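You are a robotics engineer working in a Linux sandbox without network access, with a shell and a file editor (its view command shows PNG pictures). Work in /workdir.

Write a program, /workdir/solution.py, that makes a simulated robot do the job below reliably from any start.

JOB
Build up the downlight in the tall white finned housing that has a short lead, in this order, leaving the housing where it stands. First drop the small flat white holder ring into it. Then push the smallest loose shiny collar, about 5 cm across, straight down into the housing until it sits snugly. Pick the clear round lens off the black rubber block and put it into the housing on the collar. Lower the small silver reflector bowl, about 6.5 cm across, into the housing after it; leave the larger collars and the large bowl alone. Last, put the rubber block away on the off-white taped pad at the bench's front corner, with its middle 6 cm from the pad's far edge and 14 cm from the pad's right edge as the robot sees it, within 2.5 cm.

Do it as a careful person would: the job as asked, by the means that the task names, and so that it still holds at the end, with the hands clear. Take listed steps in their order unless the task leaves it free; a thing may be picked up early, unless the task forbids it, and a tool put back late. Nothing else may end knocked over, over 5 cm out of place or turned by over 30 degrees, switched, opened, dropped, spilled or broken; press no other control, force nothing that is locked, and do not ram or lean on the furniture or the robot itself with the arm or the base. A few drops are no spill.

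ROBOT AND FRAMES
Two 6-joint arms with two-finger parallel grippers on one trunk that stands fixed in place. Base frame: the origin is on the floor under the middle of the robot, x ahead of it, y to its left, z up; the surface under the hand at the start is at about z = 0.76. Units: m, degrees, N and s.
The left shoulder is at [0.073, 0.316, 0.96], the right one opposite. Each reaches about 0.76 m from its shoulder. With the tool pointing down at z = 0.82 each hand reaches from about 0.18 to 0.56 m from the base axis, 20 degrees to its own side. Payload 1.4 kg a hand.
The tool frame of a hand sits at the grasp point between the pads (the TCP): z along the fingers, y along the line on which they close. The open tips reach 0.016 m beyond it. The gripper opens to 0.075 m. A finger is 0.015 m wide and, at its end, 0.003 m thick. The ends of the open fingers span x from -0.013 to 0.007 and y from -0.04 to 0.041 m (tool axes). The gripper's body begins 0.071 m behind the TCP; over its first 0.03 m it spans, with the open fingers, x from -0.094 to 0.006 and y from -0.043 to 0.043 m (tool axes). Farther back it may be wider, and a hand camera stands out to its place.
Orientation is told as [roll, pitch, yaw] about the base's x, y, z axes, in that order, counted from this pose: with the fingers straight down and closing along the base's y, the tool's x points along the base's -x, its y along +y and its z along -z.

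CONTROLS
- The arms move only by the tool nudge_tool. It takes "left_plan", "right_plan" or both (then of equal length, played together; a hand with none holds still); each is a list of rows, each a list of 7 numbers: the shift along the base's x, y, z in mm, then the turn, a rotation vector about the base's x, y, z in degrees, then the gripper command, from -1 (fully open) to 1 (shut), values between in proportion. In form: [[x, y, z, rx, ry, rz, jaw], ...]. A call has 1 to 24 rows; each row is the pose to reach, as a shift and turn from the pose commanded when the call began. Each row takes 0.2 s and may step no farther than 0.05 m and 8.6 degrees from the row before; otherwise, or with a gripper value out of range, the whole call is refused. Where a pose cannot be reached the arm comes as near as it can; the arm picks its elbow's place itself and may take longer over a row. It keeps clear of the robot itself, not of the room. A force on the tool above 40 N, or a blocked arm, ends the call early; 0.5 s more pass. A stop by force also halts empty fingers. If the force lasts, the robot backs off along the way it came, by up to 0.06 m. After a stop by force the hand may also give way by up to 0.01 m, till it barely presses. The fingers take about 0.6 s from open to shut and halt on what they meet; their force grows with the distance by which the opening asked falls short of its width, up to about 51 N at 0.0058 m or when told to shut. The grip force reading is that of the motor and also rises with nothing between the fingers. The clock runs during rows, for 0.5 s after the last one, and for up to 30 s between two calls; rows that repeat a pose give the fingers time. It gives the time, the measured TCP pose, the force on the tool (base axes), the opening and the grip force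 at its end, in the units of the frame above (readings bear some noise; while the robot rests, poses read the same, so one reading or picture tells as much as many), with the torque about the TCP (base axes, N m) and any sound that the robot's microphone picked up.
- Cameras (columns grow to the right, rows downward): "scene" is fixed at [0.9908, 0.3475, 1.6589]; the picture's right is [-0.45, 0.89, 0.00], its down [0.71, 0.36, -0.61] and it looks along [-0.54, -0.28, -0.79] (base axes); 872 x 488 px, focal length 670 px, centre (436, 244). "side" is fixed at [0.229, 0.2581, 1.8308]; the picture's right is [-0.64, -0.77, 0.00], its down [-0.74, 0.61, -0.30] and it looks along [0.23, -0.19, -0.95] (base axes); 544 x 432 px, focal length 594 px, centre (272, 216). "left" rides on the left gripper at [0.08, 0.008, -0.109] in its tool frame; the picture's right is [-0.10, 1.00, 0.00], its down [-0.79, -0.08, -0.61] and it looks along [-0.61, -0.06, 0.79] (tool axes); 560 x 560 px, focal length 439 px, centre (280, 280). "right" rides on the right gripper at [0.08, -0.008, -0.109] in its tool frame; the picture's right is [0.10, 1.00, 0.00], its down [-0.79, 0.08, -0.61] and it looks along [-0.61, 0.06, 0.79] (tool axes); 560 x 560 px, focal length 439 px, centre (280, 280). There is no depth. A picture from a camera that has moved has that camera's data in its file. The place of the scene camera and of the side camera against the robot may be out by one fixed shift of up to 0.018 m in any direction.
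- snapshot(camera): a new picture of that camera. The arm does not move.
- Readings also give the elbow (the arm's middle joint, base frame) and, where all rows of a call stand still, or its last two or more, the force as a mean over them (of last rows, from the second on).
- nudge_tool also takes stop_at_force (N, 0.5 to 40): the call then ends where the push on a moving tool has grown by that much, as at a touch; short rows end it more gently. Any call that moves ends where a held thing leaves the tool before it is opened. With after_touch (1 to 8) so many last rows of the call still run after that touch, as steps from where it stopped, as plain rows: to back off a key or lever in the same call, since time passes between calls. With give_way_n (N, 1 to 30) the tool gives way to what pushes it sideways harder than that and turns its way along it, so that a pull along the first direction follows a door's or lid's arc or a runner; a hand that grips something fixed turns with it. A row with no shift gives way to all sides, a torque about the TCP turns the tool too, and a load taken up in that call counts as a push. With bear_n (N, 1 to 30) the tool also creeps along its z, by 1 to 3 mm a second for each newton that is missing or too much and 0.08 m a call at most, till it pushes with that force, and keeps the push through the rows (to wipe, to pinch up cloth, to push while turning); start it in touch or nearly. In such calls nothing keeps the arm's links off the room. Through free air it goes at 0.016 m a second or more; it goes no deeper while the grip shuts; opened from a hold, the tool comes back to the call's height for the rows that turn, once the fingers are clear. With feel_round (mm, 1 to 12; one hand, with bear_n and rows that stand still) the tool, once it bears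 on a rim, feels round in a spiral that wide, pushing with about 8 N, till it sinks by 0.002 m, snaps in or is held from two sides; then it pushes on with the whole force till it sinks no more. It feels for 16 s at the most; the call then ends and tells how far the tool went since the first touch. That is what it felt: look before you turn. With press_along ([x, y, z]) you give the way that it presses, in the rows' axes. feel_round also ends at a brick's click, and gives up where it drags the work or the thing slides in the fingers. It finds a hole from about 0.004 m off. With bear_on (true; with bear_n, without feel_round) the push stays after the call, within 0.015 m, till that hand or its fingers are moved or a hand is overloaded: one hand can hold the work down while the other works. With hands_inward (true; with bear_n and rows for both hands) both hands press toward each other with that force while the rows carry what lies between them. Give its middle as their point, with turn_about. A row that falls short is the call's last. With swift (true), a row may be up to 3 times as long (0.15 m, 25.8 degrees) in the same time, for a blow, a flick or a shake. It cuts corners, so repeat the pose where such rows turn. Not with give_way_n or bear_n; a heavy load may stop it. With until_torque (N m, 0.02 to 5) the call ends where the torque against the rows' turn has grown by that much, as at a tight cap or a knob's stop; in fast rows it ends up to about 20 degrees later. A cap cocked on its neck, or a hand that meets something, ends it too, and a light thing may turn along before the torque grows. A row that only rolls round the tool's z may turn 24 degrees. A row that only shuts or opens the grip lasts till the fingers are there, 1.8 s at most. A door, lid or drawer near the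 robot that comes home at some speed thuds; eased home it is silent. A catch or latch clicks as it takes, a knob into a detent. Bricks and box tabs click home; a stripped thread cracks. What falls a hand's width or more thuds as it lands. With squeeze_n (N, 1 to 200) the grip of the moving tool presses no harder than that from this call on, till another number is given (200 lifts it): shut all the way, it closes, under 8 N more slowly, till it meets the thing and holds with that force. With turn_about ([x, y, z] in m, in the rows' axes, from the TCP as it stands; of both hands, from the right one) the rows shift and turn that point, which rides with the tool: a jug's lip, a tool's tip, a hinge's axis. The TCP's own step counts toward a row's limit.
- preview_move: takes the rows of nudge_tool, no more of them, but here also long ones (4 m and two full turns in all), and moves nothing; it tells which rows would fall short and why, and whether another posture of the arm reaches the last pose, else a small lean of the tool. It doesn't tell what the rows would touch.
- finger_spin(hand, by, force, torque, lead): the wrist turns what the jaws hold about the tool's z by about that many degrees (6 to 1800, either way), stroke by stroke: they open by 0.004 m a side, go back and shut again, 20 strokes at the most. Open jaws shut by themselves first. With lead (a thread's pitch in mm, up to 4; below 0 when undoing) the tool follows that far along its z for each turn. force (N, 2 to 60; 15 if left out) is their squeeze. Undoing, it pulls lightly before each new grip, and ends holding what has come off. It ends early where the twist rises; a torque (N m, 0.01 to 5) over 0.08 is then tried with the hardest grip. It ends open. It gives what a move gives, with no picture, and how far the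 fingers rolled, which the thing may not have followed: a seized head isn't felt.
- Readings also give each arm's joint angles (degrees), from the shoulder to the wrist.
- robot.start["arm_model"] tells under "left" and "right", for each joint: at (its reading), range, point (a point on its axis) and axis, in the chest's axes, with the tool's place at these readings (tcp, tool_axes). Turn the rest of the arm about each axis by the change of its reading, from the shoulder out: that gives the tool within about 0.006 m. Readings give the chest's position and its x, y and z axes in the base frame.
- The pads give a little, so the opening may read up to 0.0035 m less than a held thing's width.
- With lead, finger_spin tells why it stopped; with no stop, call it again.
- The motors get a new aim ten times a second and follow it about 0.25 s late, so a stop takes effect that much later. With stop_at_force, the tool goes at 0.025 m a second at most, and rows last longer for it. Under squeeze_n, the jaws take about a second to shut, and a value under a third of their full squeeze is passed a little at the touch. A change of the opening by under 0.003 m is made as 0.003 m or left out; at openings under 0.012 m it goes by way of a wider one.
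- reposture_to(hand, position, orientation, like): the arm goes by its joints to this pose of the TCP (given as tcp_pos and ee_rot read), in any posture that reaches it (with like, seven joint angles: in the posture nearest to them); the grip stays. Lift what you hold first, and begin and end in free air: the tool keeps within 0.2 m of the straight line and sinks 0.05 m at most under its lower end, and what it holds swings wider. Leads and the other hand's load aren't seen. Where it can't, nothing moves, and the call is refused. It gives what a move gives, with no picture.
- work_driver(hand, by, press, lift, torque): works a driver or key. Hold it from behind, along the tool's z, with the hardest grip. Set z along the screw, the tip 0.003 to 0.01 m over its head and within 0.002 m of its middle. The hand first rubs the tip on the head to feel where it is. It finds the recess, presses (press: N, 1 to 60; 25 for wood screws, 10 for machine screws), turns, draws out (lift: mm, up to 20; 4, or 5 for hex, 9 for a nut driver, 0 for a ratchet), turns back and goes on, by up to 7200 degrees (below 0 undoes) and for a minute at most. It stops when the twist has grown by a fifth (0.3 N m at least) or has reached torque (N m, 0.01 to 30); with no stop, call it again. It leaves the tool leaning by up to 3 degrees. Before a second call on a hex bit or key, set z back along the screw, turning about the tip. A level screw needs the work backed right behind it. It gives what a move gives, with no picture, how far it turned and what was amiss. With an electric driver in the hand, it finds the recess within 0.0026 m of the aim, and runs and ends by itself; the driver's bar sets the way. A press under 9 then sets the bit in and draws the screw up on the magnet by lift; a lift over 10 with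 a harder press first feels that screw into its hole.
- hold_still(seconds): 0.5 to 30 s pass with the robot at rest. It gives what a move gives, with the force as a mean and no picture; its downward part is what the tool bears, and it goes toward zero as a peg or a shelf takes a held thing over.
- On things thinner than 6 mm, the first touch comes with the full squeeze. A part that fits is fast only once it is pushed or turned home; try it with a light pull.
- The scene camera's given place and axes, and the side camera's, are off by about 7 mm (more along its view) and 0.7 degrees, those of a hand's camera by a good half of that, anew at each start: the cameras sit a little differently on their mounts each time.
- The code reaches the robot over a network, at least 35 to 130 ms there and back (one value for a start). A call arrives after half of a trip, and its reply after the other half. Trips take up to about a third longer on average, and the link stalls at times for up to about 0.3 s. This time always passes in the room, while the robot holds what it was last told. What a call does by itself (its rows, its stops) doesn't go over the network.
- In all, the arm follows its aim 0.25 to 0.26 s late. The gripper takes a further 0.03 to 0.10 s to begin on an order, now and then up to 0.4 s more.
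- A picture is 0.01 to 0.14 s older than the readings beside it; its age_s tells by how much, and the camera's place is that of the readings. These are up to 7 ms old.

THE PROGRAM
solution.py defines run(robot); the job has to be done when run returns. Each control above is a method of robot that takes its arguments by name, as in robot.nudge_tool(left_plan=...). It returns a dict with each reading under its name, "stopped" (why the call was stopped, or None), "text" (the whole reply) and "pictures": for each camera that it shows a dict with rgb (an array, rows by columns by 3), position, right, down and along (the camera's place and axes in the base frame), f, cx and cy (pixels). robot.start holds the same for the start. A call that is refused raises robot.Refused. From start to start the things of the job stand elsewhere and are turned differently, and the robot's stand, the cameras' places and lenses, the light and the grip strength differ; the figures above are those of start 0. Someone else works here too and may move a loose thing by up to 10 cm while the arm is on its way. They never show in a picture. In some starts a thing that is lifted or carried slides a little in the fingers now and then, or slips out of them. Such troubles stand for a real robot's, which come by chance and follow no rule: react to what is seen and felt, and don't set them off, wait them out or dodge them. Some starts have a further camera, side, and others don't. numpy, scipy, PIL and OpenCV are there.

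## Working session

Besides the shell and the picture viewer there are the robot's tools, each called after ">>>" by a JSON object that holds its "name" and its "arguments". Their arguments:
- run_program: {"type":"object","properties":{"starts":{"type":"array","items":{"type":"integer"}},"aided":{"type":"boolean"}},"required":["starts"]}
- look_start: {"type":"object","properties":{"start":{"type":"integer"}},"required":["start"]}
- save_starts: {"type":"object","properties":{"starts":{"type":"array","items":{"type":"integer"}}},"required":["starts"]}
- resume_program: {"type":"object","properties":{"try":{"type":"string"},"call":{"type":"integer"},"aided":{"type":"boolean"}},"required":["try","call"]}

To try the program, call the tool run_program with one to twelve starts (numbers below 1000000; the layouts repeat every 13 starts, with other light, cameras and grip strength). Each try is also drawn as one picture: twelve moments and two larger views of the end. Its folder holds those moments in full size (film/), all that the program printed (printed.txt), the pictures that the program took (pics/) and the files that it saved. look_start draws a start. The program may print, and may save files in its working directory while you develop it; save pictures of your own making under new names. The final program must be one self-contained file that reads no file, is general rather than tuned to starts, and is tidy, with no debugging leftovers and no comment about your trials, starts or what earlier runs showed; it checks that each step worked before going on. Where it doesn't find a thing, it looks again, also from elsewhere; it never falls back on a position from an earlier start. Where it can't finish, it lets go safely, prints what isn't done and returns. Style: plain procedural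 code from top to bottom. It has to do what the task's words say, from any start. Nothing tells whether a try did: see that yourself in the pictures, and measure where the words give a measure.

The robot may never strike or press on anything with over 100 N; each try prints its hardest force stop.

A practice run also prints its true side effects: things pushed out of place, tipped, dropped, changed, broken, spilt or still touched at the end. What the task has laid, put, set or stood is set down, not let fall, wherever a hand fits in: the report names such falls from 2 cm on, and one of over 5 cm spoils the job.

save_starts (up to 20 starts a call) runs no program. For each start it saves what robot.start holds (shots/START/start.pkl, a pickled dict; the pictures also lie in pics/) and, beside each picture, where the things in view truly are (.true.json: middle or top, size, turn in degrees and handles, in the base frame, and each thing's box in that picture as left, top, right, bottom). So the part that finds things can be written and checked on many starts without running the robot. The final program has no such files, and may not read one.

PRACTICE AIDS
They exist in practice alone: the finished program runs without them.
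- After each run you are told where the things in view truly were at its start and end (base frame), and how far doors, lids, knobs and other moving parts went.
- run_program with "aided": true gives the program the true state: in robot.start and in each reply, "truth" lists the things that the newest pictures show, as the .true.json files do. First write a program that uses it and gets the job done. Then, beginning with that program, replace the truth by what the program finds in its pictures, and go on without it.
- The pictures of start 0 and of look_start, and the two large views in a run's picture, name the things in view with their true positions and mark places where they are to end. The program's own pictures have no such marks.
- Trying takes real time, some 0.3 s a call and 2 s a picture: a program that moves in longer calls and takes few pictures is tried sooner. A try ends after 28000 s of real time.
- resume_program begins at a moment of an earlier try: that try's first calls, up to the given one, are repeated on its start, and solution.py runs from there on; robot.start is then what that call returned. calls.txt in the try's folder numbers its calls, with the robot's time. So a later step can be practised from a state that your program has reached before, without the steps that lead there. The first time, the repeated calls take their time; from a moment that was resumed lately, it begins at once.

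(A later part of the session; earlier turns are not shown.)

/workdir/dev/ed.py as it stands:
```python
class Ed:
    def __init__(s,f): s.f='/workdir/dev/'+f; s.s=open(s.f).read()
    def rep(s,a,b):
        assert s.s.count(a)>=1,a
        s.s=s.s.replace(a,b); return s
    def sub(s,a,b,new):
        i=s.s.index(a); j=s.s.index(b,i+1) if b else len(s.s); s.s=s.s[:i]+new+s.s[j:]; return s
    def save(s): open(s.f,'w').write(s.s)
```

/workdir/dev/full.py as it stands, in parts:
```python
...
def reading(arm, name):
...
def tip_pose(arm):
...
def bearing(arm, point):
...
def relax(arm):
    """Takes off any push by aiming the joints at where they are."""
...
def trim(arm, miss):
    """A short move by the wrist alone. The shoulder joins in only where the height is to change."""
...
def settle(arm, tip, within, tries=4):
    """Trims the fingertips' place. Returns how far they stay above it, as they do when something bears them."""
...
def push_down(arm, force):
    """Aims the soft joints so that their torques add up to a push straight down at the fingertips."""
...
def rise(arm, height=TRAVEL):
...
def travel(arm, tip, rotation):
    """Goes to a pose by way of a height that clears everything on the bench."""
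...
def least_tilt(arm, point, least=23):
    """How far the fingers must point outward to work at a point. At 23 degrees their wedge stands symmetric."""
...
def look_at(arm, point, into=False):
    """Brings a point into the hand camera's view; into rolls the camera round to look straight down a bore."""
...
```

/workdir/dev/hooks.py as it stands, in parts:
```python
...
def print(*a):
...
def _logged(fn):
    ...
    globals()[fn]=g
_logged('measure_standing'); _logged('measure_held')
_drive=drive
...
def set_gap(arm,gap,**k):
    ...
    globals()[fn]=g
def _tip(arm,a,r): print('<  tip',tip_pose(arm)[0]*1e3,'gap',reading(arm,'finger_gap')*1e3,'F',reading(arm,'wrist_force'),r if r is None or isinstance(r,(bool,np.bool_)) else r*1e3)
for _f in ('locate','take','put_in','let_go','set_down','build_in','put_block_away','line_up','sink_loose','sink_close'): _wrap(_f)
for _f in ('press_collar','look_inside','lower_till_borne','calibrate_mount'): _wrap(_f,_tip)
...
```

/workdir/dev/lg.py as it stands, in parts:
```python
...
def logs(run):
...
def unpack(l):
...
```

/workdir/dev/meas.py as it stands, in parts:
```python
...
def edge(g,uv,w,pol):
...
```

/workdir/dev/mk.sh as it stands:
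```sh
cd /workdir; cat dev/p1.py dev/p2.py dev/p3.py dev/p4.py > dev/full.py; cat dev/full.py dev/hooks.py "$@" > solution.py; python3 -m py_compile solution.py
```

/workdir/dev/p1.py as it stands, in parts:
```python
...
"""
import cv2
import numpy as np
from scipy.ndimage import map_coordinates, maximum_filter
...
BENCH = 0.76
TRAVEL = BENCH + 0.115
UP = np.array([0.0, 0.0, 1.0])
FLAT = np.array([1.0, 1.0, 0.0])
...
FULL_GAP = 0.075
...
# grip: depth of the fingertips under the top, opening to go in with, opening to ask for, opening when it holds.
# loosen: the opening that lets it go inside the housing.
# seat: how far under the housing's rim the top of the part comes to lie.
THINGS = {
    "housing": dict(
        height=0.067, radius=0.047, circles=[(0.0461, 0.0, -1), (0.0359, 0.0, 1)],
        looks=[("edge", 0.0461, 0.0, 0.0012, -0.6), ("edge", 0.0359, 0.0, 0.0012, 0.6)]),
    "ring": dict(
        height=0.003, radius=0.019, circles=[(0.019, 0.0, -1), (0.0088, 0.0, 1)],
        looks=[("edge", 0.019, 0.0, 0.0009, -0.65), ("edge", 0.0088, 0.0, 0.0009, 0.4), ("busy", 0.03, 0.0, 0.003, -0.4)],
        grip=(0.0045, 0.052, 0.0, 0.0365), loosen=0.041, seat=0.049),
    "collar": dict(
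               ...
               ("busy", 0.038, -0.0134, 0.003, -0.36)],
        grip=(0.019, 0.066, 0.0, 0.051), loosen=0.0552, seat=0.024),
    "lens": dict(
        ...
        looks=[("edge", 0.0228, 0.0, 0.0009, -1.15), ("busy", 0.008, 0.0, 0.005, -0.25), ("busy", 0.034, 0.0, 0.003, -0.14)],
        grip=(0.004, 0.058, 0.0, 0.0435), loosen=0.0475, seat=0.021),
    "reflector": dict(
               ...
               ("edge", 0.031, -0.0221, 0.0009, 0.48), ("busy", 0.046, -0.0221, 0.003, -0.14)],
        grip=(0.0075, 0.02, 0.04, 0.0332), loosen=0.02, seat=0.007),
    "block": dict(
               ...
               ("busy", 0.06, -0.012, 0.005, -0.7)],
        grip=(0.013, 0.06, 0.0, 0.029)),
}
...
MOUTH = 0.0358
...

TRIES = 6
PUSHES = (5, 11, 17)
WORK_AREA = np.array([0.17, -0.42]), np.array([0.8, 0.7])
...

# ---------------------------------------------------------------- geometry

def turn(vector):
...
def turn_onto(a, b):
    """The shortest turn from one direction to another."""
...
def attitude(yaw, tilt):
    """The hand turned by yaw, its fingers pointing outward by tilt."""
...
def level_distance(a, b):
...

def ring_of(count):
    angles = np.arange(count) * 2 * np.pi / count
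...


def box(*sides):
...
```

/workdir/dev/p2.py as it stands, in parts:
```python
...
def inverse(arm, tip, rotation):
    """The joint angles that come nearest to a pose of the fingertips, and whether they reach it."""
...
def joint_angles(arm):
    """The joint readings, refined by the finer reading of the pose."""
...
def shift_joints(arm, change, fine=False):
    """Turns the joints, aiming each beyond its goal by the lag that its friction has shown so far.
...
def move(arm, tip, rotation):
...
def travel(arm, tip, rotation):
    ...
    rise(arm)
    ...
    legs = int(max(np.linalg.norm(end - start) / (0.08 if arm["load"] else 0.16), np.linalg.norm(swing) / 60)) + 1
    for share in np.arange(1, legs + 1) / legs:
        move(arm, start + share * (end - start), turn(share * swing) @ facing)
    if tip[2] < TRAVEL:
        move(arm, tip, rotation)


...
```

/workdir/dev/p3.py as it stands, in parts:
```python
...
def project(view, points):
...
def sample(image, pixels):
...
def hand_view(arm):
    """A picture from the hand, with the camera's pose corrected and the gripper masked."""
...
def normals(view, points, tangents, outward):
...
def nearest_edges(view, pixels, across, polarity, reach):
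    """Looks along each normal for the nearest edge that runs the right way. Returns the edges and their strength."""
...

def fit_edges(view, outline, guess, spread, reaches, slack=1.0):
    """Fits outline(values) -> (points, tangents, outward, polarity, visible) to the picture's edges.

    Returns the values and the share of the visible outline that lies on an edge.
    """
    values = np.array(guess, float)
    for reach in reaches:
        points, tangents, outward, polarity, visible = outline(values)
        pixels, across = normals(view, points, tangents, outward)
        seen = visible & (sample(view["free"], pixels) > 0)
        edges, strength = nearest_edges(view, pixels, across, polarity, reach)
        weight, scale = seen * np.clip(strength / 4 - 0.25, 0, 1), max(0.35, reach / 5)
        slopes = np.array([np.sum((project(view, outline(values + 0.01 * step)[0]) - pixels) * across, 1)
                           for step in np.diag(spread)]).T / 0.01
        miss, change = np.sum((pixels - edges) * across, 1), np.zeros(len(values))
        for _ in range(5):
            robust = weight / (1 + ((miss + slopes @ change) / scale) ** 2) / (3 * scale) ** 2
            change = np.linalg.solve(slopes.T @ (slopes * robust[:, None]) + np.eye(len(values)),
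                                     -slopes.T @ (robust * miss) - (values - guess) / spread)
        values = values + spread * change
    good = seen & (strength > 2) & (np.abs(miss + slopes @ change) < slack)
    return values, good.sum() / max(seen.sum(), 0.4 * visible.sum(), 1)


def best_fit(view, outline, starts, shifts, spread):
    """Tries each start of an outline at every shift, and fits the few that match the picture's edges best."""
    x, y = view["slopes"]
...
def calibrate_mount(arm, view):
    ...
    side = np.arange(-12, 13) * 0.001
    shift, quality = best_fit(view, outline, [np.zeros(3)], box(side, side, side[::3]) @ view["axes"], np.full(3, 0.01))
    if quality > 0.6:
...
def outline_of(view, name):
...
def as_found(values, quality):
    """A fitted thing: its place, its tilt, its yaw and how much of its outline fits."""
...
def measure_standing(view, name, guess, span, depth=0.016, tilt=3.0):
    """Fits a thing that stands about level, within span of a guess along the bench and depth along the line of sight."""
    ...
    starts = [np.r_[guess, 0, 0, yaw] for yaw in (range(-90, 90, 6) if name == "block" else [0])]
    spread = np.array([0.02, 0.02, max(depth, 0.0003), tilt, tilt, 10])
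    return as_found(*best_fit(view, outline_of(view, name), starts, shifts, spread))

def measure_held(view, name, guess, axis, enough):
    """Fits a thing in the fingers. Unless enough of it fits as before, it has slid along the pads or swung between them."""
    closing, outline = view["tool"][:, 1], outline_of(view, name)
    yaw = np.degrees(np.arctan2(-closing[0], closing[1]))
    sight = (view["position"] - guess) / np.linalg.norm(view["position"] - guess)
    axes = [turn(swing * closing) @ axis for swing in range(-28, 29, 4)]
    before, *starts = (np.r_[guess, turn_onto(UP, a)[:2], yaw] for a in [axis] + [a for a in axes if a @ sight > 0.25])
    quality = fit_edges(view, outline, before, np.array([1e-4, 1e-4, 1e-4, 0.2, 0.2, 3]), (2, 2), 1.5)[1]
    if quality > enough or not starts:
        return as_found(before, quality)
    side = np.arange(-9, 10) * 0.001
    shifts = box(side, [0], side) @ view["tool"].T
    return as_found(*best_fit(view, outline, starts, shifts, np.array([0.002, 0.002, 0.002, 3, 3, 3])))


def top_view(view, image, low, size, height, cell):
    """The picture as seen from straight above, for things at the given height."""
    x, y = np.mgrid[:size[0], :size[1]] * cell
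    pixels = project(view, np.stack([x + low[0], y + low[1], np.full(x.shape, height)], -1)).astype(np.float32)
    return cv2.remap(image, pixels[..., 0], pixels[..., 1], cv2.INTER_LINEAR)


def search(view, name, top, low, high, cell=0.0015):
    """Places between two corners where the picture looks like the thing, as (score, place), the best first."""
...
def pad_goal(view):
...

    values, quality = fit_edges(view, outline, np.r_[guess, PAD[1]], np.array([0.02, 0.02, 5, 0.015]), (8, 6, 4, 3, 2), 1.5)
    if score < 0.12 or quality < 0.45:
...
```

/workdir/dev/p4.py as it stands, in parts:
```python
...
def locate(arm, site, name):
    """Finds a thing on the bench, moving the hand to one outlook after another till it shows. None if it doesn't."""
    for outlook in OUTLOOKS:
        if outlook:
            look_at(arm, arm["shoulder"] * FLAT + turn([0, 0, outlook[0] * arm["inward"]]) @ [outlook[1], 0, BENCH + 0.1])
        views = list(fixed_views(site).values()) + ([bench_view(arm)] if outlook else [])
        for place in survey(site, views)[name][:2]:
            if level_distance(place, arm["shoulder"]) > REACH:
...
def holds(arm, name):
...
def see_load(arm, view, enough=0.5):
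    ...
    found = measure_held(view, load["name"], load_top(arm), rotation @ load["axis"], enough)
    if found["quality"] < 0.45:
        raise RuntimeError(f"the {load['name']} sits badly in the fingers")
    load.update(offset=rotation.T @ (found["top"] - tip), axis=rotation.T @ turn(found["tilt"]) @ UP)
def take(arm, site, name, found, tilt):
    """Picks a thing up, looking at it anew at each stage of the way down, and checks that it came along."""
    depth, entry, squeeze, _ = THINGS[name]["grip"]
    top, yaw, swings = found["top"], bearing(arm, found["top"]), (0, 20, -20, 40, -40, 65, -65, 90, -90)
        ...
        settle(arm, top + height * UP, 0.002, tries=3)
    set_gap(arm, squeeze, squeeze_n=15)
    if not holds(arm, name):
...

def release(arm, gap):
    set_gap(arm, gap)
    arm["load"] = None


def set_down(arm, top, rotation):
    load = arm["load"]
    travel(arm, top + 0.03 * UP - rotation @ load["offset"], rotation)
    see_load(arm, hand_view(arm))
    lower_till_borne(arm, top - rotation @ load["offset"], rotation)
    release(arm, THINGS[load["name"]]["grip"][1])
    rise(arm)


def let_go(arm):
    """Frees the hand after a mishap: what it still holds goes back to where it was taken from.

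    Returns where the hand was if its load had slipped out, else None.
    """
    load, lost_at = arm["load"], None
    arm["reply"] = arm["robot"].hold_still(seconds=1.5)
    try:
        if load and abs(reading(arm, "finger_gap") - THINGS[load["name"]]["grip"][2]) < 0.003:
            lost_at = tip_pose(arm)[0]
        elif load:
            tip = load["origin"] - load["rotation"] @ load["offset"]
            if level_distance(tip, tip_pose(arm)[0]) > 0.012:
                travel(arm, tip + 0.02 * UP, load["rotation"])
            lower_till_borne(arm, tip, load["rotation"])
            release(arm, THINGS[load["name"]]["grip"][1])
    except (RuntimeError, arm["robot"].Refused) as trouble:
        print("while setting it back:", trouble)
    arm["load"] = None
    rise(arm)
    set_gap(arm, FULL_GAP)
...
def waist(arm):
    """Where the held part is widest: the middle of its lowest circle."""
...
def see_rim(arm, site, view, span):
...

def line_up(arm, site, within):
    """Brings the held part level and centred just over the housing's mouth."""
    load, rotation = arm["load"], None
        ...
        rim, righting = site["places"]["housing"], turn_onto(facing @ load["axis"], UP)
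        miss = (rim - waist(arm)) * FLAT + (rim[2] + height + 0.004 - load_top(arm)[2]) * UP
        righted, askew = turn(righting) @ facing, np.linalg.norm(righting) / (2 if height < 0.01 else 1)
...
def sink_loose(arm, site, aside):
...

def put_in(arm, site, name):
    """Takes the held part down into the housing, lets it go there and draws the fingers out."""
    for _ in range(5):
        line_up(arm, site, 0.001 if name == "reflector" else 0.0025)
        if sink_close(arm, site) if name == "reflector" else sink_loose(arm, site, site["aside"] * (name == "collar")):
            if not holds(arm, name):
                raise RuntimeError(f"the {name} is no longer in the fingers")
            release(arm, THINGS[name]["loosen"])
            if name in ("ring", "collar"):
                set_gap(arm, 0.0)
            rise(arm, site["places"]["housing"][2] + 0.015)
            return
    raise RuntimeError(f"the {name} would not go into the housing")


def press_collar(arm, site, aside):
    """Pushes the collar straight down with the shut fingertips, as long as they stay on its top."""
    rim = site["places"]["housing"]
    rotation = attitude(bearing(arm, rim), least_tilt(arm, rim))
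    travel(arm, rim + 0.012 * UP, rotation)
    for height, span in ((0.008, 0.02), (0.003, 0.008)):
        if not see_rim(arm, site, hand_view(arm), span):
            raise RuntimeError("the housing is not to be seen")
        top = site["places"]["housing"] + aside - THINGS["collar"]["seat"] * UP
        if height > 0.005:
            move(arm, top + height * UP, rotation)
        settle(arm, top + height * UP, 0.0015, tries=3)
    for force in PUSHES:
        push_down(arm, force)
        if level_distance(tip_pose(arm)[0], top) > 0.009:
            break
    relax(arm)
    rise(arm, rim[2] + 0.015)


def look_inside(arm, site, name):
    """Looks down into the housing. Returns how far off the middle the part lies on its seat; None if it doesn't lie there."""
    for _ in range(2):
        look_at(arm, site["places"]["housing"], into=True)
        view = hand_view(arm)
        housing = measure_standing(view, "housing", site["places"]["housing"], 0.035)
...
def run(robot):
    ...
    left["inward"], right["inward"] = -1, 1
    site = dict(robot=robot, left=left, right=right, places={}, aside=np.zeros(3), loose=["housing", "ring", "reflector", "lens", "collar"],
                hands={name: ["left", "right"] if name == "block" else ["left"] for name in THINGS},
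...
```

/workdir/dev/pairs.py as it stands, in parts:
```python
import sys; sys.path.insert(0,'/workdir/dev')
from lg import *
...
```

```bash
cd /workdir; for f in 1 2 3 4; do cp dev/p$f.py dev/p${f}_v4.py; done; cat > /tmp/e.py <<'E'
import sys; sys.path.insert(0,'/workdir/dev')
from ed import Ed
e=Ed('p1.py')
e.rep('''# loosen: the opening that lets it go inside the housing.
''','''# squeeze: the limit on the grip's force. loosen: the opening that lets it go inside the housing.
''')
e.rep('grip=(0.0045, 0.052, 0.0, 0.0365), loosen','grip=(0.0045, 0.052, 0.0, 0.0365), squeeze=15, loosen')
e.rep('grip=(0.019, 0.066, 0.0, 0.051), loosen','grip=(0.019, 0.066, 0.0, 0.051), squeeze=15, loosen')
e.rep('grip=(0.004, 0.058, 0.0, 0.0435), loosen','grip=(0.004, 0.058, 0.0, 0.0435), squeeze=15, loosen')
e.rep('grip=(0.0075, 0.02, 0.04, 0.0332), loosen','grip=(0.009, 0.02, 0.041, 0.0328), squeeze=200, loosen')
e.rep('grip=(0.013, 0.06, 0.0, 0.029))','grip=(0.013, 0.06, 0.0, 0.029), squeeze=15)')
e.rep('TRIES = 6\n','TRIES = 8\n# How far outward of the measured middle each further try at the mouth aims.\nAIMS = (0.0, 0.0, 0.0015, -0.0015, 0.0, 0.003, -0.003, 0.0015, -0.0015)\n')
e.save()

e=Ed('p2.py')
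e.rep('''    for share in np.arange(1, legs + 1) / legs:
        move(arm, start + share * (end - start), turn(share * swing) @ facing)
    if tip[2] < TRAVEL:
''','''    for share in np.arange(1, legs) / legs:
        angles, reached = inverse(arm, start + share * (end - start), turn(share * swing) @ facing)
        if reached or arm["load"]:
            with suppress(arm["robot"].Refused):
                shift_joints(arm, angles - joint_angles(arm))
    move(arm, end, rotation)
    if tip[2] < TRAVEL:
''')
e.save()
Ed('p1.py').rep('import cv2\n','from contextlib import suppress\n\nimport cv2\n').save()

e=Ed('p3.py')
e.sub('def fit_edges','def best_fit','''def fit_edges(view, outline, guess, spread, reaches, slack=1.0):
    """Fits outline(values) -> (points, tangents, outward, polarity, visible) to the picture's edges.

    The rows of spread are the likely errors of the guess.
    Returns the values and the share of the visible outline that lies on an edge.
    """
    values, used = np.array(guess, float), np.zeros(len(spread))
    for reach in reaches:
        points, tangents, outward, polarity, visible = outline(values)
        pixels, across = normals(view, points, tangents, outward)
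        seen = visible & (sample(view["free"], pixels) > 0)
        edges, strength = nearest_edges(view, pixels, across, polarity, reach)
        weight, scale = seen * np.clip(strength / 4 - 0.25, 0, 1), max(0.35, reach / 5)
        slopes = np.array([np.sum((project(view, outline(values + 0.01 * step)[0]) - pixels) * across, 1)
                           for step in spread]).T / 0.01
        miss, change = np.sum((pixels - edges) * across, 1), np.zeros(len(spread))
        for _ in range(5):
            robust = weight / (1 + ((miss + slopes @ change) / scale) ** 2) / (3 * scale) ** 2
            change = np.linalg.solve(slopes.T @ (slopes * robust[:, None]) + np.eye(len(spread)),
                                     -slopes.T @ (robust * miss) - used)
        values, used = values + change @ spread, used + change
    good = seen & (strength > 2) & (np.abs(miss + slopes @ change) < slack)
    return values, good.sum() / max(seen.sum(), 0.4 * visible.sum(), 1)


''')
e.rep('np.full(3, 0.01))','0.01 * np.eye(3))')
e.rep('spread = np.array([0.02, 0.02, max(depth, 0.0003), tilt, tilt, 10])','spread = np.diag([0.02, 0.02, max(depth, 0.0003), tilt, tilt, 10])')
e.rep('np.array([0.02, 0.02, 5, 0.015])','np.diag([0.02, 0.02, 5, 0.015])')
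e.sub('def measure_held','def top_view','''def measure_held(view, name, guess, axis, enough):
    """Fits a thing in the fingers: just as it was if enough of it fits so, else nearly so, else slid or swung between the pads."""
    closing, outline = view["tool"][:, 1], outline_of(view, name)
    yaw = np.degrees(np.arctan2(-closing[0], closing[1]))
    sight = (view["position"] - guess) / np.linalg.norm(view["position"] - guess)
    axes = [turn(swing * closing) @ axis for swing in range(-28, 29, 4)]
    before, *starts = (np.r_[guess, turn_onto(UP, a)[:2], yaw] for a in [axis] + [a for a in axes if a @ sight > 0.25])
    quality = fit_edges(view, outline, before, np.diag([1e-4, 1e-4, 1e-4, 0.2, 0.2, 3]), (2, 2), 1.5)[1]
    if quality > enough:
        return as_found(before, quality)
    # The distance from the camera shows poorly, so it is all but kept.
    spread = np.diag([0.002, 0.002, 0.002, 1.0, 1.0, 3.0])
    spread[:3, :3] -= 0.00185 * np.outer(sight, sight)
    side = np.arange(-3, 4) * 0.001
    near = best_fit(view, outline, [before], box(side, side, [0]) @ [closing, np.cross(sight, closing), sight], spread)
    if near[1] > 0.6 or not starts:
        return as_found(*near)
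    side = np.arange(-9, 10) * 0.001
    far = best_fit(view, outline, starts, box(side, [0], side) @ view["tool"].T, np.diag([0.002, 0.002, 0.002, 3, 3, 3]))
    return as_found(*(far if far[1] > near[1] + 0.15 else near))


''')
e.save()
E
python3 /tmp/e.py; sh dev/mk.sh; cat dev/pairs.py; cat > dev/t12.py <<'E'
from lg import *
import re
for run in sys.argv[1:]:
    L=logs(run); out={}
    for i,l in enumerate(L):
        if l.get('fn')!='measure_held' or l['args'][2]<1: continue
        v=unpack(l); g,ax,en=l['args']; f=measure_held(v,l['name'],g,ax,1.)
        s=g-v['position']; s/=np.linalg.norm(s); w=np.cross(UP,s); w/=np.linalg.norm(w); B=np.array([s,np.cross(s,w),w])
        print(run,i,l['name'][:4],'new q%.2f'%f['quality'],np.round(B@(f['top']-g)*1e3,1),np.round(f['tilt'][:2]),' old q%.2f'%l['found']['quality'],np.round(B@(l['found']['top']-g)*1e3,1),np.round(l['found']['tilt'][:2]))
E
cd dev; python3 t12.py 26.2 26.3 26.4 26.5 26.7 28.3 28.6 28.8 28.9 28.10 | sort -k3,3 -s | sed 's/  */ /g'
```

```text
import sys; sys.path.insert(0,'/workdir/dev')
from lg import *
NM=dict(housing='downlight housing',ring='holder ring',collar='reflector collar',lens='lens',reflector='reflector',block='rubber block')
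HALF=dict(ring=.0016,collar=.014,lens=.0015,reflector=.0088)
def runs():
    return [f.split('/')[-2].replace('_start','.').lstrip('0') for f in sorted(glob.glob('/workdir/runs/*/log.pkl')) if int(f.split('/')[-2][:3])>=20]
def true_top(l,name):
    t=l['truth'].get(NM[name]); 
    return None if not t else np.array(t['centre'])+(HALF.get(name,.033))*UP
def pairs(name,who='see_load'):
    """(label, part log, housing log, true top of the part in the view's frame, true tilt, rotation of up)"""
    out=[]
    for r in runs():
        L=logs(r)
        for i,l in enumerate(L):
            if l['name']!=name or not l['tag'].startswith(who) or not l['truth']: continue
            hs=[h for h in L[max(i-1,0):i+2] if h['name']=='housing' and h['view']['id']==l['view']['id'] and h['found']['quality']>.65]
            if not hs or true_top(l,name) is None or true_top(l,'housing') is None: continue
            h=hs[0]; R=turn(h['found']['tilt'])
            if np.linalg.norm(h['found']['tilt'])>3.5: continue
            out.append((f'{r}:{i}',l,h,h['found']['top']+R@(true_top(l,name)-true_top(l,'housing')),l['truth'][NM[name]]['tilt'],h['found']['tilt']))
    return out
if __name__=='__main__':
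    for n in ('ring','collar','lens','reflector'):
        for who in ('see_load','look_inside','lies_in'):
            P=pairs(n,who); print(n,who,len(P),[p[0] for p in P][:60])
26.2 104 bloc new q0.71 [-0.1 -0.5 0.9] [ 0. -0.] old q0.96 [ 4. -1.3 0.2] [ 1. -3.]
26.2 117 bloc new q0.75 [-0. -3.7 0.2] [ 1. -1.] old q0.96 [ 4.9 -4.9 0.4] [ 0. -4.]
26.2 130 bloc new q0.76 [-0. 0.2 0.2] [-0. -0.] old q0.93 [ 3.7 -0.6 -0.3] [-2. -2.]
26.3 63 bloc new q0.65 [ 0. -0.6 -0.9] [ 1. -0.] old q0.91 [ 3.2 -1.2 -0.2] [ 1. -2.]
26.3 76 bloc new q0.67 [-0. -0.6 -0.7] [ 0. -0.] old q0.86 [ 5. -1.6 -0.1] [ 0. -3.]
26.3 89 bloc new q0.62 [-0.1 -0.6 1.3] [1. 0.] old q0.72 [ 5.9 -1.8 0.3] [ 1. -3.]
26.4 115 bloc new q0.81 [-0. -1.1 0.1] [ 1. -0.] old q1.00 [ 3.8 -1.8 -0.5] [ 1. -2.]
26.5 109 bloc new q0.79 [-0.1 -0.5 1.3] [ 1. -1.] old q0.98 [ 2.3 -1. 1. ] [ 1. -2.]
26.7 86 bloc new q0.96 [ 2.3 -3.6 -0.6] [-1. -4.] old q0.96 [ 2.3 -3.6 -0.6] [-1. -4.]
26.7 99 bloc new q0.64 [ 0. -1.4 1.1] [-0. -1.] old q0.70 [-3. -0.6 0.6] [-0. 1.]
26.2 22 coll new q0.87 [-0.2 0.7 1.1] [0. 1.] old q0.94 [1.9 0.7 1.1] [-0. 0.]
26.2 27 coll new q0.93 [-0. 0.6 0.1] [-0. -0.] old q0.93 [0.3 0.6 0.1] [-1. -0.]
26.2 32 coll new q0.90 [-0. 0.4 0.2] [0. 0.] old q0.91 [-1.4 0.4 0.1] [0. 0.]
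26.3 16 coll new q0.86 [-0. -0. 0.] [0. 0.] old q0.84 [ 0.1 -0. 0. ] [0. 0.]
26.4 19 coll new q0.80 [ 0.1 0. -0.1] [-0. -0.] old q0.79 [ 0. 0. -0.1] [-0. -0.]
26.5 22 coll new q0.88 [-0.1 -0.2 0.2] [0. 1.] old q0.89 [-0. -0.3 0.2] [0. 0.]
26.5 31 coll new q0.88 [ 0. 0.4 -1. ] [-0. 0.] old q0.89 [-0.6 0.4 -1. ] [0. 0.]
26.5 36 coll new q0.85 [ 0. 0.3 -1.4] [0. 0.] old q0.76 [-5.2 0.3 -1.1] [1. 1.]
26.7 20 coll new q0.70 [-0.1 -0.6 0.3] [-0. 1.] old q0.73 [-5.3 -0.6 0.1] [0. 1.]
28.3 27 coll new q0.86 [ 0. 0. -0.7] [ 0. -1.] old q0.87 [-1. 0. -0.7] [ 0. -1.]
28.6 23 coll new q0.70 [ 0. -0.7 -0.9] [-0. -0.] old q0.87 [-2.1 -0.6 -0.8] [0. 0.]
28.8 18 coll new q0.89 [ 0. 1.5 -1.1] [0. 1.] old q0.93 [-0.8 1.5 -1.1] [1. 1.]
28.8 22 coll new q0.90 [0. 0.9 0. ] [1. 1.] old q0.93 [1.6 0.9 0. ] [1. 1.]
28.9 21 coll new q0.86 [-0. 0. -0.8] [0. 0.] old q0.88 [-1.5 0. -0.8] [1. 0.]
28.10 18 coll new q0.93 [ 0.1 0.6 -1. ] [0. 1.] old q0.93 [ 1.2 0.6 -1. ] [-0. 1.]
26.2 49 lens new q0.91 [ 0.1 -0.1 -1.7] [ 0. -1.] old q0.95 [-0.6 -0.1 -1.7] [ 0. -0.]
26.2 57 lens new q0.91 [-0.2 1.4 1.3] [-0. -0.] old q0.89 [2.3 1.4 1.3] [-0. -1.]
26.2 65 lens new q0.93 [-0.1 0.5 0.5] [0. 0.] old q0.86 [3.1 0.5 0.5] [ 0. -1.]
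26.3 32 lens new q0.76 [-0. 0.1 0.6] [ 0. -0.] old q0.81 [1.7 0.1 0.6] [ 0. -1.]
26.4 40 lens new q0.75 [0. 0.1 0.1] [0. 0.] old q0.78 [2.3 0.1 0.1] [ 0. -0.]
26.4 50 lens new q0.76 [-0. 1.2 0.9] [-0. 0.] old q0.79 [2.7 1.1 1. ] [-1. -0.]
26.4 56 lens new q0.77 [-0.2 0.4 1.1] [-0. 0.] old q0.76 [3.5 0.3 1.1] [-0. -1.]
26.5 54 lens new q0.80 [0. 0.1 0.6] [ 0. -0.] old q0.83 [0.8 0.1 0.7] [ 0. -0.]
26.5 60 lens new q0.82 [-0. 0.1 0.7] [ 1. -0.] old q0.83 [0.4 0.1 0.7] [ 1. -1.]
26.7 37 lens new q0.78 [-0.1 -0.2 1. ] [ 0. -0.] old q0.79 [ 2.7 -0.3 1. ] [ 0. -1.]
26.7 47 lens new q0.77 [ 0.1 0.9 -0.4] [1. 0.] old q0.79 [ 3.4 0.9 -0.4] [ 0. -1.]
28.3 53 lens new q0.78 [-0. -0.1 -0.3] [ 0. -1.] old q0.80 [ 1.7 -0.2 -0.3] [ 0. -1.]
28.3 59 lens new q0.76 [-0.1 0.6 1. ] [ 1. -0.] old q0.76 [3.4 0.5 1.2] [ 2. -1.]
28.6 44 lens new q0.78 [ 0. -0.1 0.2] [-0. -0.] old q0.79 [ 1.5 -0.1 0.2] [-0. -1.]
28.8 44 lens new q0.84 [-0. 0.8 -0.3] [ 0. -0.] old q0.86 [ 0.8 0.8 -0.2] [ 0. -0.]
28.9 37 lens new q0.88 [-0. 0.2 -0.2] [-0. 0.] old q0.83 [ 0.8 0.2 -0.2] [ 0. -0.]
28.10 46 lens new q0.83 [-0.1 0.2 0.2] [-0. -1.] old q0.81 [0.6 0.2 0.2] [-0. -1.]
26.2 80 refl new q0.67 [-0.2 -0.4 -0. ] [0. 0.] old q0.85 [-1.1 -1.2 -0.3] [-0. -4.]
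26.3 43 refl new q0.68 [-0.1 -0. -0.1] [-0. -0.] old q0.78 [ 8.2 -0.2 -0. ] [-1. -3.]
26.4 70 refl new q0.63 [-0. 0.2 -0.2] [-2. -0.] old q0.73 [-1.2 -0.1 -0.3] [-3. -5.]
26.4 97 refl new q0.72 [-0.1 -0.4 0.2] [-0. 1.] old q0.74 [-0.7 -1.2 0.2] [-1. -2.]
26.5 76 refl new q0.66 [0.1 0. 0. ] [-1. 1.] old q0.81 [-1.1 -0.5 -0.1] [-2. -4.]
26.5 83 refl new q0.57 [-0.1 -0.3 0.3] [ 0. -1.] old q0.78 [-2.2 -0.6 0.2] [ 1. -6.]
26.7 60 refl new q0.74 [-0.3 0.4 1.4] [0. 0.] old q0.94 [-0.6 0.4 1.2] [1. 1.]
28.3 73 refl new q0.74 [3.2 3. 1.3] [-0. -1.] old q0.68 [3.2 3. 1.4] [-0. -1.]
28.6 60 refl new q0.66 [-0.1 -0.4 0.1] [-1. -0.] old q0.77 [-1.4 -0. -0. ] [-1. -0.]
28.8 63 refl new q0.80 [-0. -0.2 -0.7] [-0. 0.] old q0.73 [-1.3 0.1 -0.6] [-1. -1.]
28.9 66 refl new q0.73 [-0.1 0.1 -0.1] [1. 0.] old q0.65 [-1.1 0.4 -0.1] [ 0. -1.]
28.10 59 refl new q0.77 [-0. 0.4 -0. ] [-1. -0.] old q0.74 [-0.7 0.6 0. ] [-1. -1.]
26.2 4 ring new q0.92 [-0.2 0.4 1.8] [-0. 2.] old q0.90 [5.4 0.4 1.8] [-1. -0.]
26.2 9 ring new q1.00 [-0.1 -0.3 1.5] [-0. 1.] old q1.00 [ 2.7 -0.3 1.5] [-1. 1.]
26.3 4 ring new q0.90 [-0. -0.2 1.1] [-0. 1.] old q0.92 [ 2.4 -0.2 1.2] [-0. 0.]
26.4 4 ring new q0.88 [ 0.2 1.2 -1.7] [0. 2.] old q0.89 [-0.1 1.2 -1.6] [0. 2.]
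26.5 4 ring new q0.86 [0. 1. 0.5] [-1. 0.] old q0.86 [3.9 1.1 0.4] [-0. -1.]
26.7 4 ring new q1.00 [ 0.1 -0.2 -0.5] [1. 1.] old q1.00 [ 2. -0.2 -0.5] [0. 1.]
28.3 4 ring new q0.92 [ 0. -1.5 -1.2] [0. 1.] old q0.93 [ 0.2 -1.5 -1.2] [1. 1.]
28.6 4 ring new q0.95 [ 0.1 0.7 -1.8] [1. 1.] old q0.94 [-0.8 0.7 -1.7] [1. 1.]
28.8 4 ring new q0.93 [0. 1.1 0.1] [1. 1.] old q0.94 [-1.5 1.1 0.1] [1. 2.]
28.9 4 ring new q0.84 [-0. -1.6 0.6] [-1. 1.] old q0.82 [ 3.4 -1.6 0.6] [-1. -0.]
28.10 4 ring new q0.84 [-0. 1. 0.8] [-0. 1.] old q0.83 [4.2 1. 0.9] [-0. -1.]
```

```bash
cd /workdir; cat > /tmp/e.py <<'E'
import sys; sys.path.insert(0,'/workdir/dev')
from ed import Ed
e=Ed('p3.py')
e.rep('''    # The distance from the camera shows poorly, so it is all but kept.
    spread = np.diag([0.002, 0.002, 0.002, 1.0, 1.0, 3.0])
    spread[:3, :3] -= 0.00185 * np.outer(sight, sight)
''','''    spread = np.diag([0.002, 0.002, 0.002, 1.0, 1.0, 3.0])
    if name not in ("reflector", "block"):
        # Too little of the smaller parts shows to tell their distance from the camera, so that is all but kept.
        spread[:3, :3] -= 0.00185 * np.outer(sight, sight)
''')
e.rep('''def measure_held(''','''def measure_tipped(view, name, guess):
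    """Fits a round thing that may lean by up to 40 degrees and lie well above or below the guess."""
    side = np.arange(-8, 9) * 0.0015
    starts = [np.r_[guess, lean * spoke] for lean, count in ((0, 1), (12, 6), (24, 12), (36, 18)) for spoke in ring_of(count)]
    shifts = box(side, side, np.arange(-2, 6) * 0.006)
    return as_found(*best_fit(view, outline_of(view, name), starts, shifts, np.diag([0.02, 0.02, 0.02, 8, 8, 1])))


def measure_held(''')
e.save()

e=Ed('p4.py')
e.rep('''        if outlook:
            look_at(arm, arm["shoulder"] * FLAT + turn([0, 0, outlook[0] * arm["inward"]]) @ [outlook[1], 0, BENCH + 0.1])
''','''        if outlook:
            with suppress(arm["robot"].Refused):
                look_at(arm, arm["shoulder"] * FLAT + turn([0, 0, outlook[0] * arm["inward"]]) @ [outlook[1], 0, BENCH + 0.1])
''')
e.rep('found["quality"] < 0.45:\n        raise RuntimeError(f"the {load','found["quality"] < 0.3:\n        raise RuntimeError(f"the {load')
e.rep('depth, entry, squeeze, _ =','depth, entry, grip, _ =')
e.rep('set_gap(arm, squeeze, squeeze_n=15)','set_gap(arm, grip, squeeze_n=THINGS[name]["squeeze"])')
e.sub('def release','def set_down','''def release(arm, gap):
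    """Lets the load go, asking for more room if the fingers don't move."""
    held = reading(arm, "finger_gap")
    for more in (0.0, 0.0, 0.002, 0.004):
        set_gap(arm, gap + more * np.sign(gap - held))
        if abs(reading(arm, "finger_gap") - held) > 0.002:
            arm["load"] = None
            return
    raise RuntimeError(f"the fingers would not let go of the {arm['load']['name']}")


''')
e.sub('def let_go','# -------','''def let_go(arm):
    """Frees the hand after a mishap: what it still holds goes back to where it was taken from."""
    load = arm["load"]
    arm["reply"] = arm["robot"].hold_still(seconds=1.5)
    try:
        if load and abs(reading(arm, "finger_gap") - THINGS[load["name"]]["grip"][2]) > 0.003:
            tip = load["origin"] - load["rotation"] @ load["offset"]
            if level_distance(tip, tip_pose(arm)[0]) > 0.012:
                travel(arm, tip + 0.02 * UP, load["rotation"])
            move(arm, tip + 0.006 * UP, load["rotation"])
            settle(arm, tip + 0.001 * UP, 0.002, tries=2)
            release(arm, THINGS[load["name"]]["grip"][1])
    except (RuntimeError, arm["robot"].Refused) as trouble:
        print("while setting it back:", trouble)
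    arm["load"] = None
    rise(arm)
    set_gap(arm, FULL_GAP)


''')
e.rep('def line_up(arm, site, within):\n    """Brings the held part level and centred just over','def line_up(arm, site, aside, within):\n    """Brings the held part level and, but for aside, centred just over')
e.rep('miss = (rim - waist(arm)) * FLAT + (rim[2] + height','miss = (rim + aside - waist(arm)) * FLAT + (rim[2] + height')
e.sub('def put_in','# -------','''def put_in(arm, site, name):
    """Takes the held part down into the housing, lets it go there and draws the fingers out."""
    outward = turn([0, 0, bearing(arm, site["places"]["housing"])])[:, 0]
    for aim in AIMS:
        if name == "reflector":
            line_up(arm, site, aim * outward, 0.001)
            sunk = sink_close(arm, site)
        else:
            line_up(arm, site, np.zeros(3), 0.0025)
            sunk = sink_loose(arm, site, clipped(site["asides"]["ring"], 0.003) if name == "collar" else np.zeros(3))
        if not holds(arm, name):
            raise RuntimeError(f"the {name} is no longer in the fingers")
        if sunk:
            release(arm, THINGS[name]["loosen"])
            if name in ("ring", "collar"):
                set_gap(arm, 0.0)
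                if reading(arm, "finger_gap") > 0.01:
                    set_gap(arm, THINGS[name]["loosen"])
            rise(arm, site["places"]["housing"][2] + 0.015)
            return
    raise RuntimeError(f"the {name} would not go into the housing")


def reach_in(arm, site, aside, depth):
    """Brings the shut fingertips just over a place in the housing, and returns that place."""
    rim = site["places"]["housing"]
    rotation = attitude(bearing(arm, rim), least_tilt(arm, rim))
    set_gap(arm, 0.0)
    travel(arm, rim + 0.012 * UP, rotation)
    for height, span in ((0.008, 0.02), (0.003, 0.008)):
        if not see_rim(arm, site, hand_view(arm), span):
            raise RuntimeError("the housing is not to be seen")
        place = site["places"]["housing"] + aside - depth * UP
        if height > 0.005:
            move(arm, place + height * UP, rotation)
        settle(arm, place + height * UP, 0.0015, tries=3)
    return place


def press_collar(arm, site, aside):
    """Pushes the collar straight down with the shut fingertips, as long as they stay on its top."""
    top = reach_in(arm, site, aside, THINGS["collar"]["seat"])
    for force in PUSHES:
        push_down(arm, force)
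        if level_distance(tip_pose(arm)[0], top) > 0.009:
            break
    relax(arm)
    rise(arm, site["places"]["housing"][2] + 0.015)


def slide(arm, site, name, start, end):
    """Drags a part that lies in the housing sideways, with the shut fingertips resting on it."""
    reach_in(arm, site, start, THINGS[name]["seat"])
    push_down(arm, PUSHES[0])
    goal = tip_pose(arm)[0] + end - start
    for _ in range(6):
        miss = (goal - tip_pose(arm)[0]) * FLAT
        if miss @ (end - start) < 0.0007 * np.linalg.norm(end - start):
            break
        trim(arm, clipped(miss, 0.006))
    relax(arm)
    rise(arm, site["places"]["housing"][2] + 0.015)


def look_inside(arm, site, name):
    """Looks down into the housing. Returns the part with its place off its seat, or None if it isn't in there."""
    for _ in range(2):
        look_at(arm, site["places"]["housing"], into=True)
        view = hand_view(arm)
        housing = measure_standing(view, "housing", site["places"]["housing"], 0.035)
        if housing["quality"] > 0.5:
            break
        if not locate(arm, site, "housing"):
            raise RuntimeError("the housing is not to be seen")
    mouth = np.zeros_like(view["free"])
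    cv2.fillConvexPoly(mouth, project(view, housing["top"] + MOUTH * ring_of(36)).astype(np.int32), 1)
    seat = housing["top"] - THINGS[name]["seat"] * turn(housing["tilt"]) @ UP
    if name == "reflector":
        part = measure_tipped(view, name, seat)
    else:
        part = measure_standing(dict(view, free=view["free"] & mouth), name, seat, 0.012, depth=0.004)
    off = turn(-housing["tilt"]) @ (part["top"] - seat)
    if part["quality"] < 0.45 or name != "reflector" and abs(off[2]) > 0.007:
        return None
    return dict(part, off=off, tilt=part["tilt"] - housing["tilt"])


def build_in(arm, site, name):
    """Gets one part onto its seat, looking into the housing after each step for what is still to do."""
    part, pressed, slides = None, name != "collar", 0
    for _ in range(TRIES):
        aside = part["off"] * FLAT if part else None
        try:
            if not part:
                found = locate(arm, site, name)
                if not found:
                    return False
                tilt = max(least_tilt(arm, site["places"]["housing"]), least_tilt(arm, found["top"]))
                take(arm, site, name, found, tilt)
                site["places"].pop(name)
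                put_in(arm, site, name)
            elif name == "collar" and slides < 3 and level_distance(aside, site["asides"]["ring"]) > 0.003:
                slides += 1
                slide(arm, site, name, aside, site["asides"]["ring"])
            elif not pressed:
                press_collar(arm, site, aside)
                pressed = True
            else:
                site["asides"][name] = aside
                site["loose"].remove(name)
                return True
        except (RuntimeError, arm["robot"].Refused) as trouble:
            print(f"{name}: {trouble}")
            away = level_distance(tip_pose(arm)[0], site["places"]["housing"]) > 0.07
            let_go(arm)
            if away and not part:
                continue
        part = look_inside(arm, site, name)
    return False


''')
e.rep('aside=np.zeros(3), loose','asides={}, loose')
e.save()
Ed('p1.py').rep('def ring_of','''def clipped(vector, length):
    return vector * min(1.0, length / (np.linalg.norm(vector) + 1e-9))


def ring_of''').save()
e=Ed('hooks.py')
e.rep("_logged('measure_held')","_logged('measure_held'); _logged('measure_tipped')")
e.rep("r if r is None or isinstance(r,(bool,np.bool_)) else r*1e3)","r if r is None or isinstance(r,(bool,np.bool_)) else (r['off']*1e3,r['tilt']) if isinstance(r,dict) else r*1e3)")
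e.rep("'sink_loose','sink_close')","'sink_loose','sink_close','slide')")
e.save()
E
python3 /tmp/e.py; sh dev/mk.sh; cat > dev/t13.py <<'E'
from lg import *
import time
# part models tried on every look-inside view: what is really there, and what comes next
ORDER=['ring','collar','lens','reflector']
for run in sys.argv[1:]:
    L=logs(run)
    for i,l in enumerate(L):
        if not l['tag'].startswith('look_inside') or l['name']=='housing': continue
        h=L[i-1]; v=unpack(l); v0=unpack(h); H=h['found']; s=f"{run}:{i} has {l['name'][:4]}"
        k=ORDER.index(l['name'])
        for n in ORDER[k:k+2]:
            seat=H['top']-THINGS[n]['seat']*turn(H['tilt'])@UP; t=time.time()
            f=measure_tipped(v0,n,seat) if n=='reflector' else measure_standing(v,n,seat,.012,depth=.004)
            s+=f" | {n[:4]} q{f['quality']:.2f} {np.round((f['top']-seat)*1e3)} t{np.linalg.norm(f['tilt']-H['tilt']):.0f}"
        if k==3: T=l['truth']; s+=f" true t{T['reflector']['tilt']} z{T['reflector']['centre'][2]} {time.time()-t:.1f}s"
        print(s)
E
cd dev; python3 t13.py 26.2 26.3 26.4 26.5 26.7 28.3 28.6 28.8 28.9 28.10 30.3 30.7 | sort -k3,3 -s | sed 's/  */ /g'
```

```text
26.2:40 has coll | coll q0.65 [-1. 3. 2.] t0 | lens q0.33 [-3. -2. 2.] t2
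26.2:44 has coll | coll q0.72 [-1. 3. 2.] t1 | lens q0.33 [-3. -1. 0.] t1
26.3:23 has coll | coll q0.64 [2. 4. 2.] t3 | lens q0.28 [ 2. -4. 2.] t2
26.3:27 has coll | coll q0.66 [2. 4. 2.] t3 | lens q0.32 [ 2. -4. 3.] t2
26.4:31 has coll | coll q0.60 [-0. 3. 2.] t3 | lens q0.30 [ 0. -1. -1.] t1
26.4:35 has coll | coll q0.57 [-2. 3. -1.] t4 | lens q0.28 [-0. -0. -0.] t1
26.5:45 has coll | coll q0.60 [4. 1. 3.] t3 | lens q0.26 [ 1. -0. 0.] t1
26.5:49 has coll | coll q0.63 [4. 1. 3.] t3 | lens q0.30 [ 5. -2. 2.] t1
26.7:28 has coll | coll q0.61 [-1. 0. -1.] t4 | lens q0.33 [ 0. -3. -1.] t3
26.7:32 has coll | coll q0.58 [-1. 1. -0.] t4 | lens q0.35 [ 0. -3. -1.] t3
28.3:44 has coll | coll q0.66 [ 3. -0. 2.] t3 | lens q0.31 [ 5. -4. 2.] t1
28.3:48 has coll | coll q0.64 [ 3. -0. 2.] t3 | lens q0.32 [ 4. -4. 3.] t1
28.6:35 has coll | coll q0.62 [-2. 2. 1.] t4 | lens q0.32 [-2. -2. -1.] t2
28.6:39 has coll | coll q0.68 [-2. 2. 1.] t3 | lens q0.34 [-2. -2. 0.] t1
28.8:35 has coll | coll q0.60 [-1. 0. 0.] t3 | lens q0.34 [ 0. -2. -0.] t1
28.8:39 has coll | coll q0.60 [-1. 2. 3.] t4 | lens q0.33 [ 1. -1. -1.] t2
28.9:28 has coll | coll q0.56 [-1. -1. 3.] t1 | lens q0.33 [ 1. -7. 5.] t2
28.9:32 has coll | coll q0.59 [-1. -2. 3.] t1 | lens q0.35 [ 1. -3. 3.] t2
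28.10:37 has coll | coll q0.73 [-1. 2. 2.] t3 | lens q0.36 [ 0. -3. 3.] t2
28.10:41 has coll | coll q0.67 [-1. 2. 2.] t3 | lens q0.33 [ 1. -3. -0.] t2
26.2:76 has lens | lens q0.98 [ 1. 1. -1.] t1 | refl q0.53 [ -0. -1. -11.] t11
26.3:39 has lens | lens q0.93 [-1. 1. -1.] t0 | refl q0.53 [-0. -2. -7.] t10
26.4:66 has lens | lens q0.90 [-1. -0. -0.] t1 | refl q0.42 [ -4. -0. -15.] t23
26.5:72 has lens | lens q0.97 [-2. 1. -1.] t1 | refl q0.47 [-0. -2. -6.] t10
26.7:56 has lens | lens q0.89 [ 0. -0. -1.] t2 | refl q0.54 [-4. -5. -7.] t21
28.3:69 has lens | lens q0.92 [-2. 1. -0.] t0 | refl q0.44 [ 0. -10. 3.] t22
28.6:56 has lens | lens q0.97 [ 0. 1. -1.] t1 | refl q0.47 [-5. -3. -6.] t19
28.8:59 has lens | lens q0.95 [ 1. 0. -1.] t1 | refl q0.55 [-1. -2. -5.] t10
28.9:59 has lens | lens q0.89 [-0. 1. 1.] t4 | refl q0.49 [-1. -8. -5.] t21
28.10:55 has lens | lens q0.90 [-1. 1. -1.] t1 | refl q0.44 [-4. -6. -5.] t24
26.2:92 has refl | refl q0.52 [ 1. -4. 5.] t36 true t6 z0.809 0.5s
26.3:51 has refl | refl q0.54 [-4. -5. -2.] t27 true t15 z0.804 0.6s
26.4:103 has refl | refl q0.53 [-1. -3. 6.] t36 true t2 z0.812 0.6s
26.5:97 has refl | refl q0.53 [ -2. -1. -14.] t14 true t2 z0.812 0.6s
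26.7:74 has refl | refl q0.50 [-1. -3. 7.] t36 true t4 z0.812 0.6s
28.3:81 has refl | refl q0.54 [ -5. -1. -14.] t15 true t19 z0.803 0.6s
28.6:73 has refl | refl q0.55 [ 1. 2. -12.] t6 true t1 z0.812 0.6s
28.8:71 has refl | refl q0.58 [ 3. 2. -11.] t6 true t3 z0.812 0.6s
28.9:85 has refl | refl q0.58 [ -0. 3. -10.] t1 true t2 z0.812 0.6s
28.10:80 has refl | refl q0.46 [-4. -2. -6.] t23 true t10 z0.804 0.6s
30.3:18 has refl | refl q0.53 [ 0. -2. 6.] t34 true t2 z0.812 0.6s
26.2:18 has ring | ring q1.00 [1. 0. 1.] t1 | coll q0.63 [ 1. -8. 6.] t4
26.3:12 has ring | ring q0.99 [-1. 1. 1.] t0 | coll q0.61 [-1. -7. 6.] t3
26.4:15 has ring | ring q0.98 [-1. -0. 1.] t1 | coll q0.61 [-4. -6. 7.] t3
26.5:18 has ring | ring q1.00 [2. 1. 1.] t0 | coll q0.68 [ 0. -6. 7.] t4
26.7:16 has ring | ring q1.00 [ 0. -1. 0.] t1 | coll q0.60 [-5. -6. 7.] t4
28.3:23 has ring | ring q1.00 [ 1. -0. 1.] t1 | coll q0.62 [ 1. -9. 7.] t1
28.6:19 has ring | ring q0.99 [0. 1. 1.] t3 | coll q0.57 [-3. -3. -4.] t9
28.8:14 has ring | ring q0.99 [-0. 1. 1.] t1 | coll q0.66 [-3. -6. 8.] t4
28.9:17 has ring | ring q0.95 [ 8. -1. 0.] t1 | coll q0.58 [ 7. -7. 7.] t1
28.10:14 has ring | ring q0.99 [-1. 1. 1.] t1 | coll q0.64 [-2. -7. 8.] t3
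```

```bash
cd /workdir; python3 dev/lg.py "26.2:92 26.3:51 26.4:103 28.3:81 28.6:73 28.10:80 30.3:18 28.8:59" "dict(half=105,K=1.55,cols=4,dots=False)"
```

```text
(no output)
```

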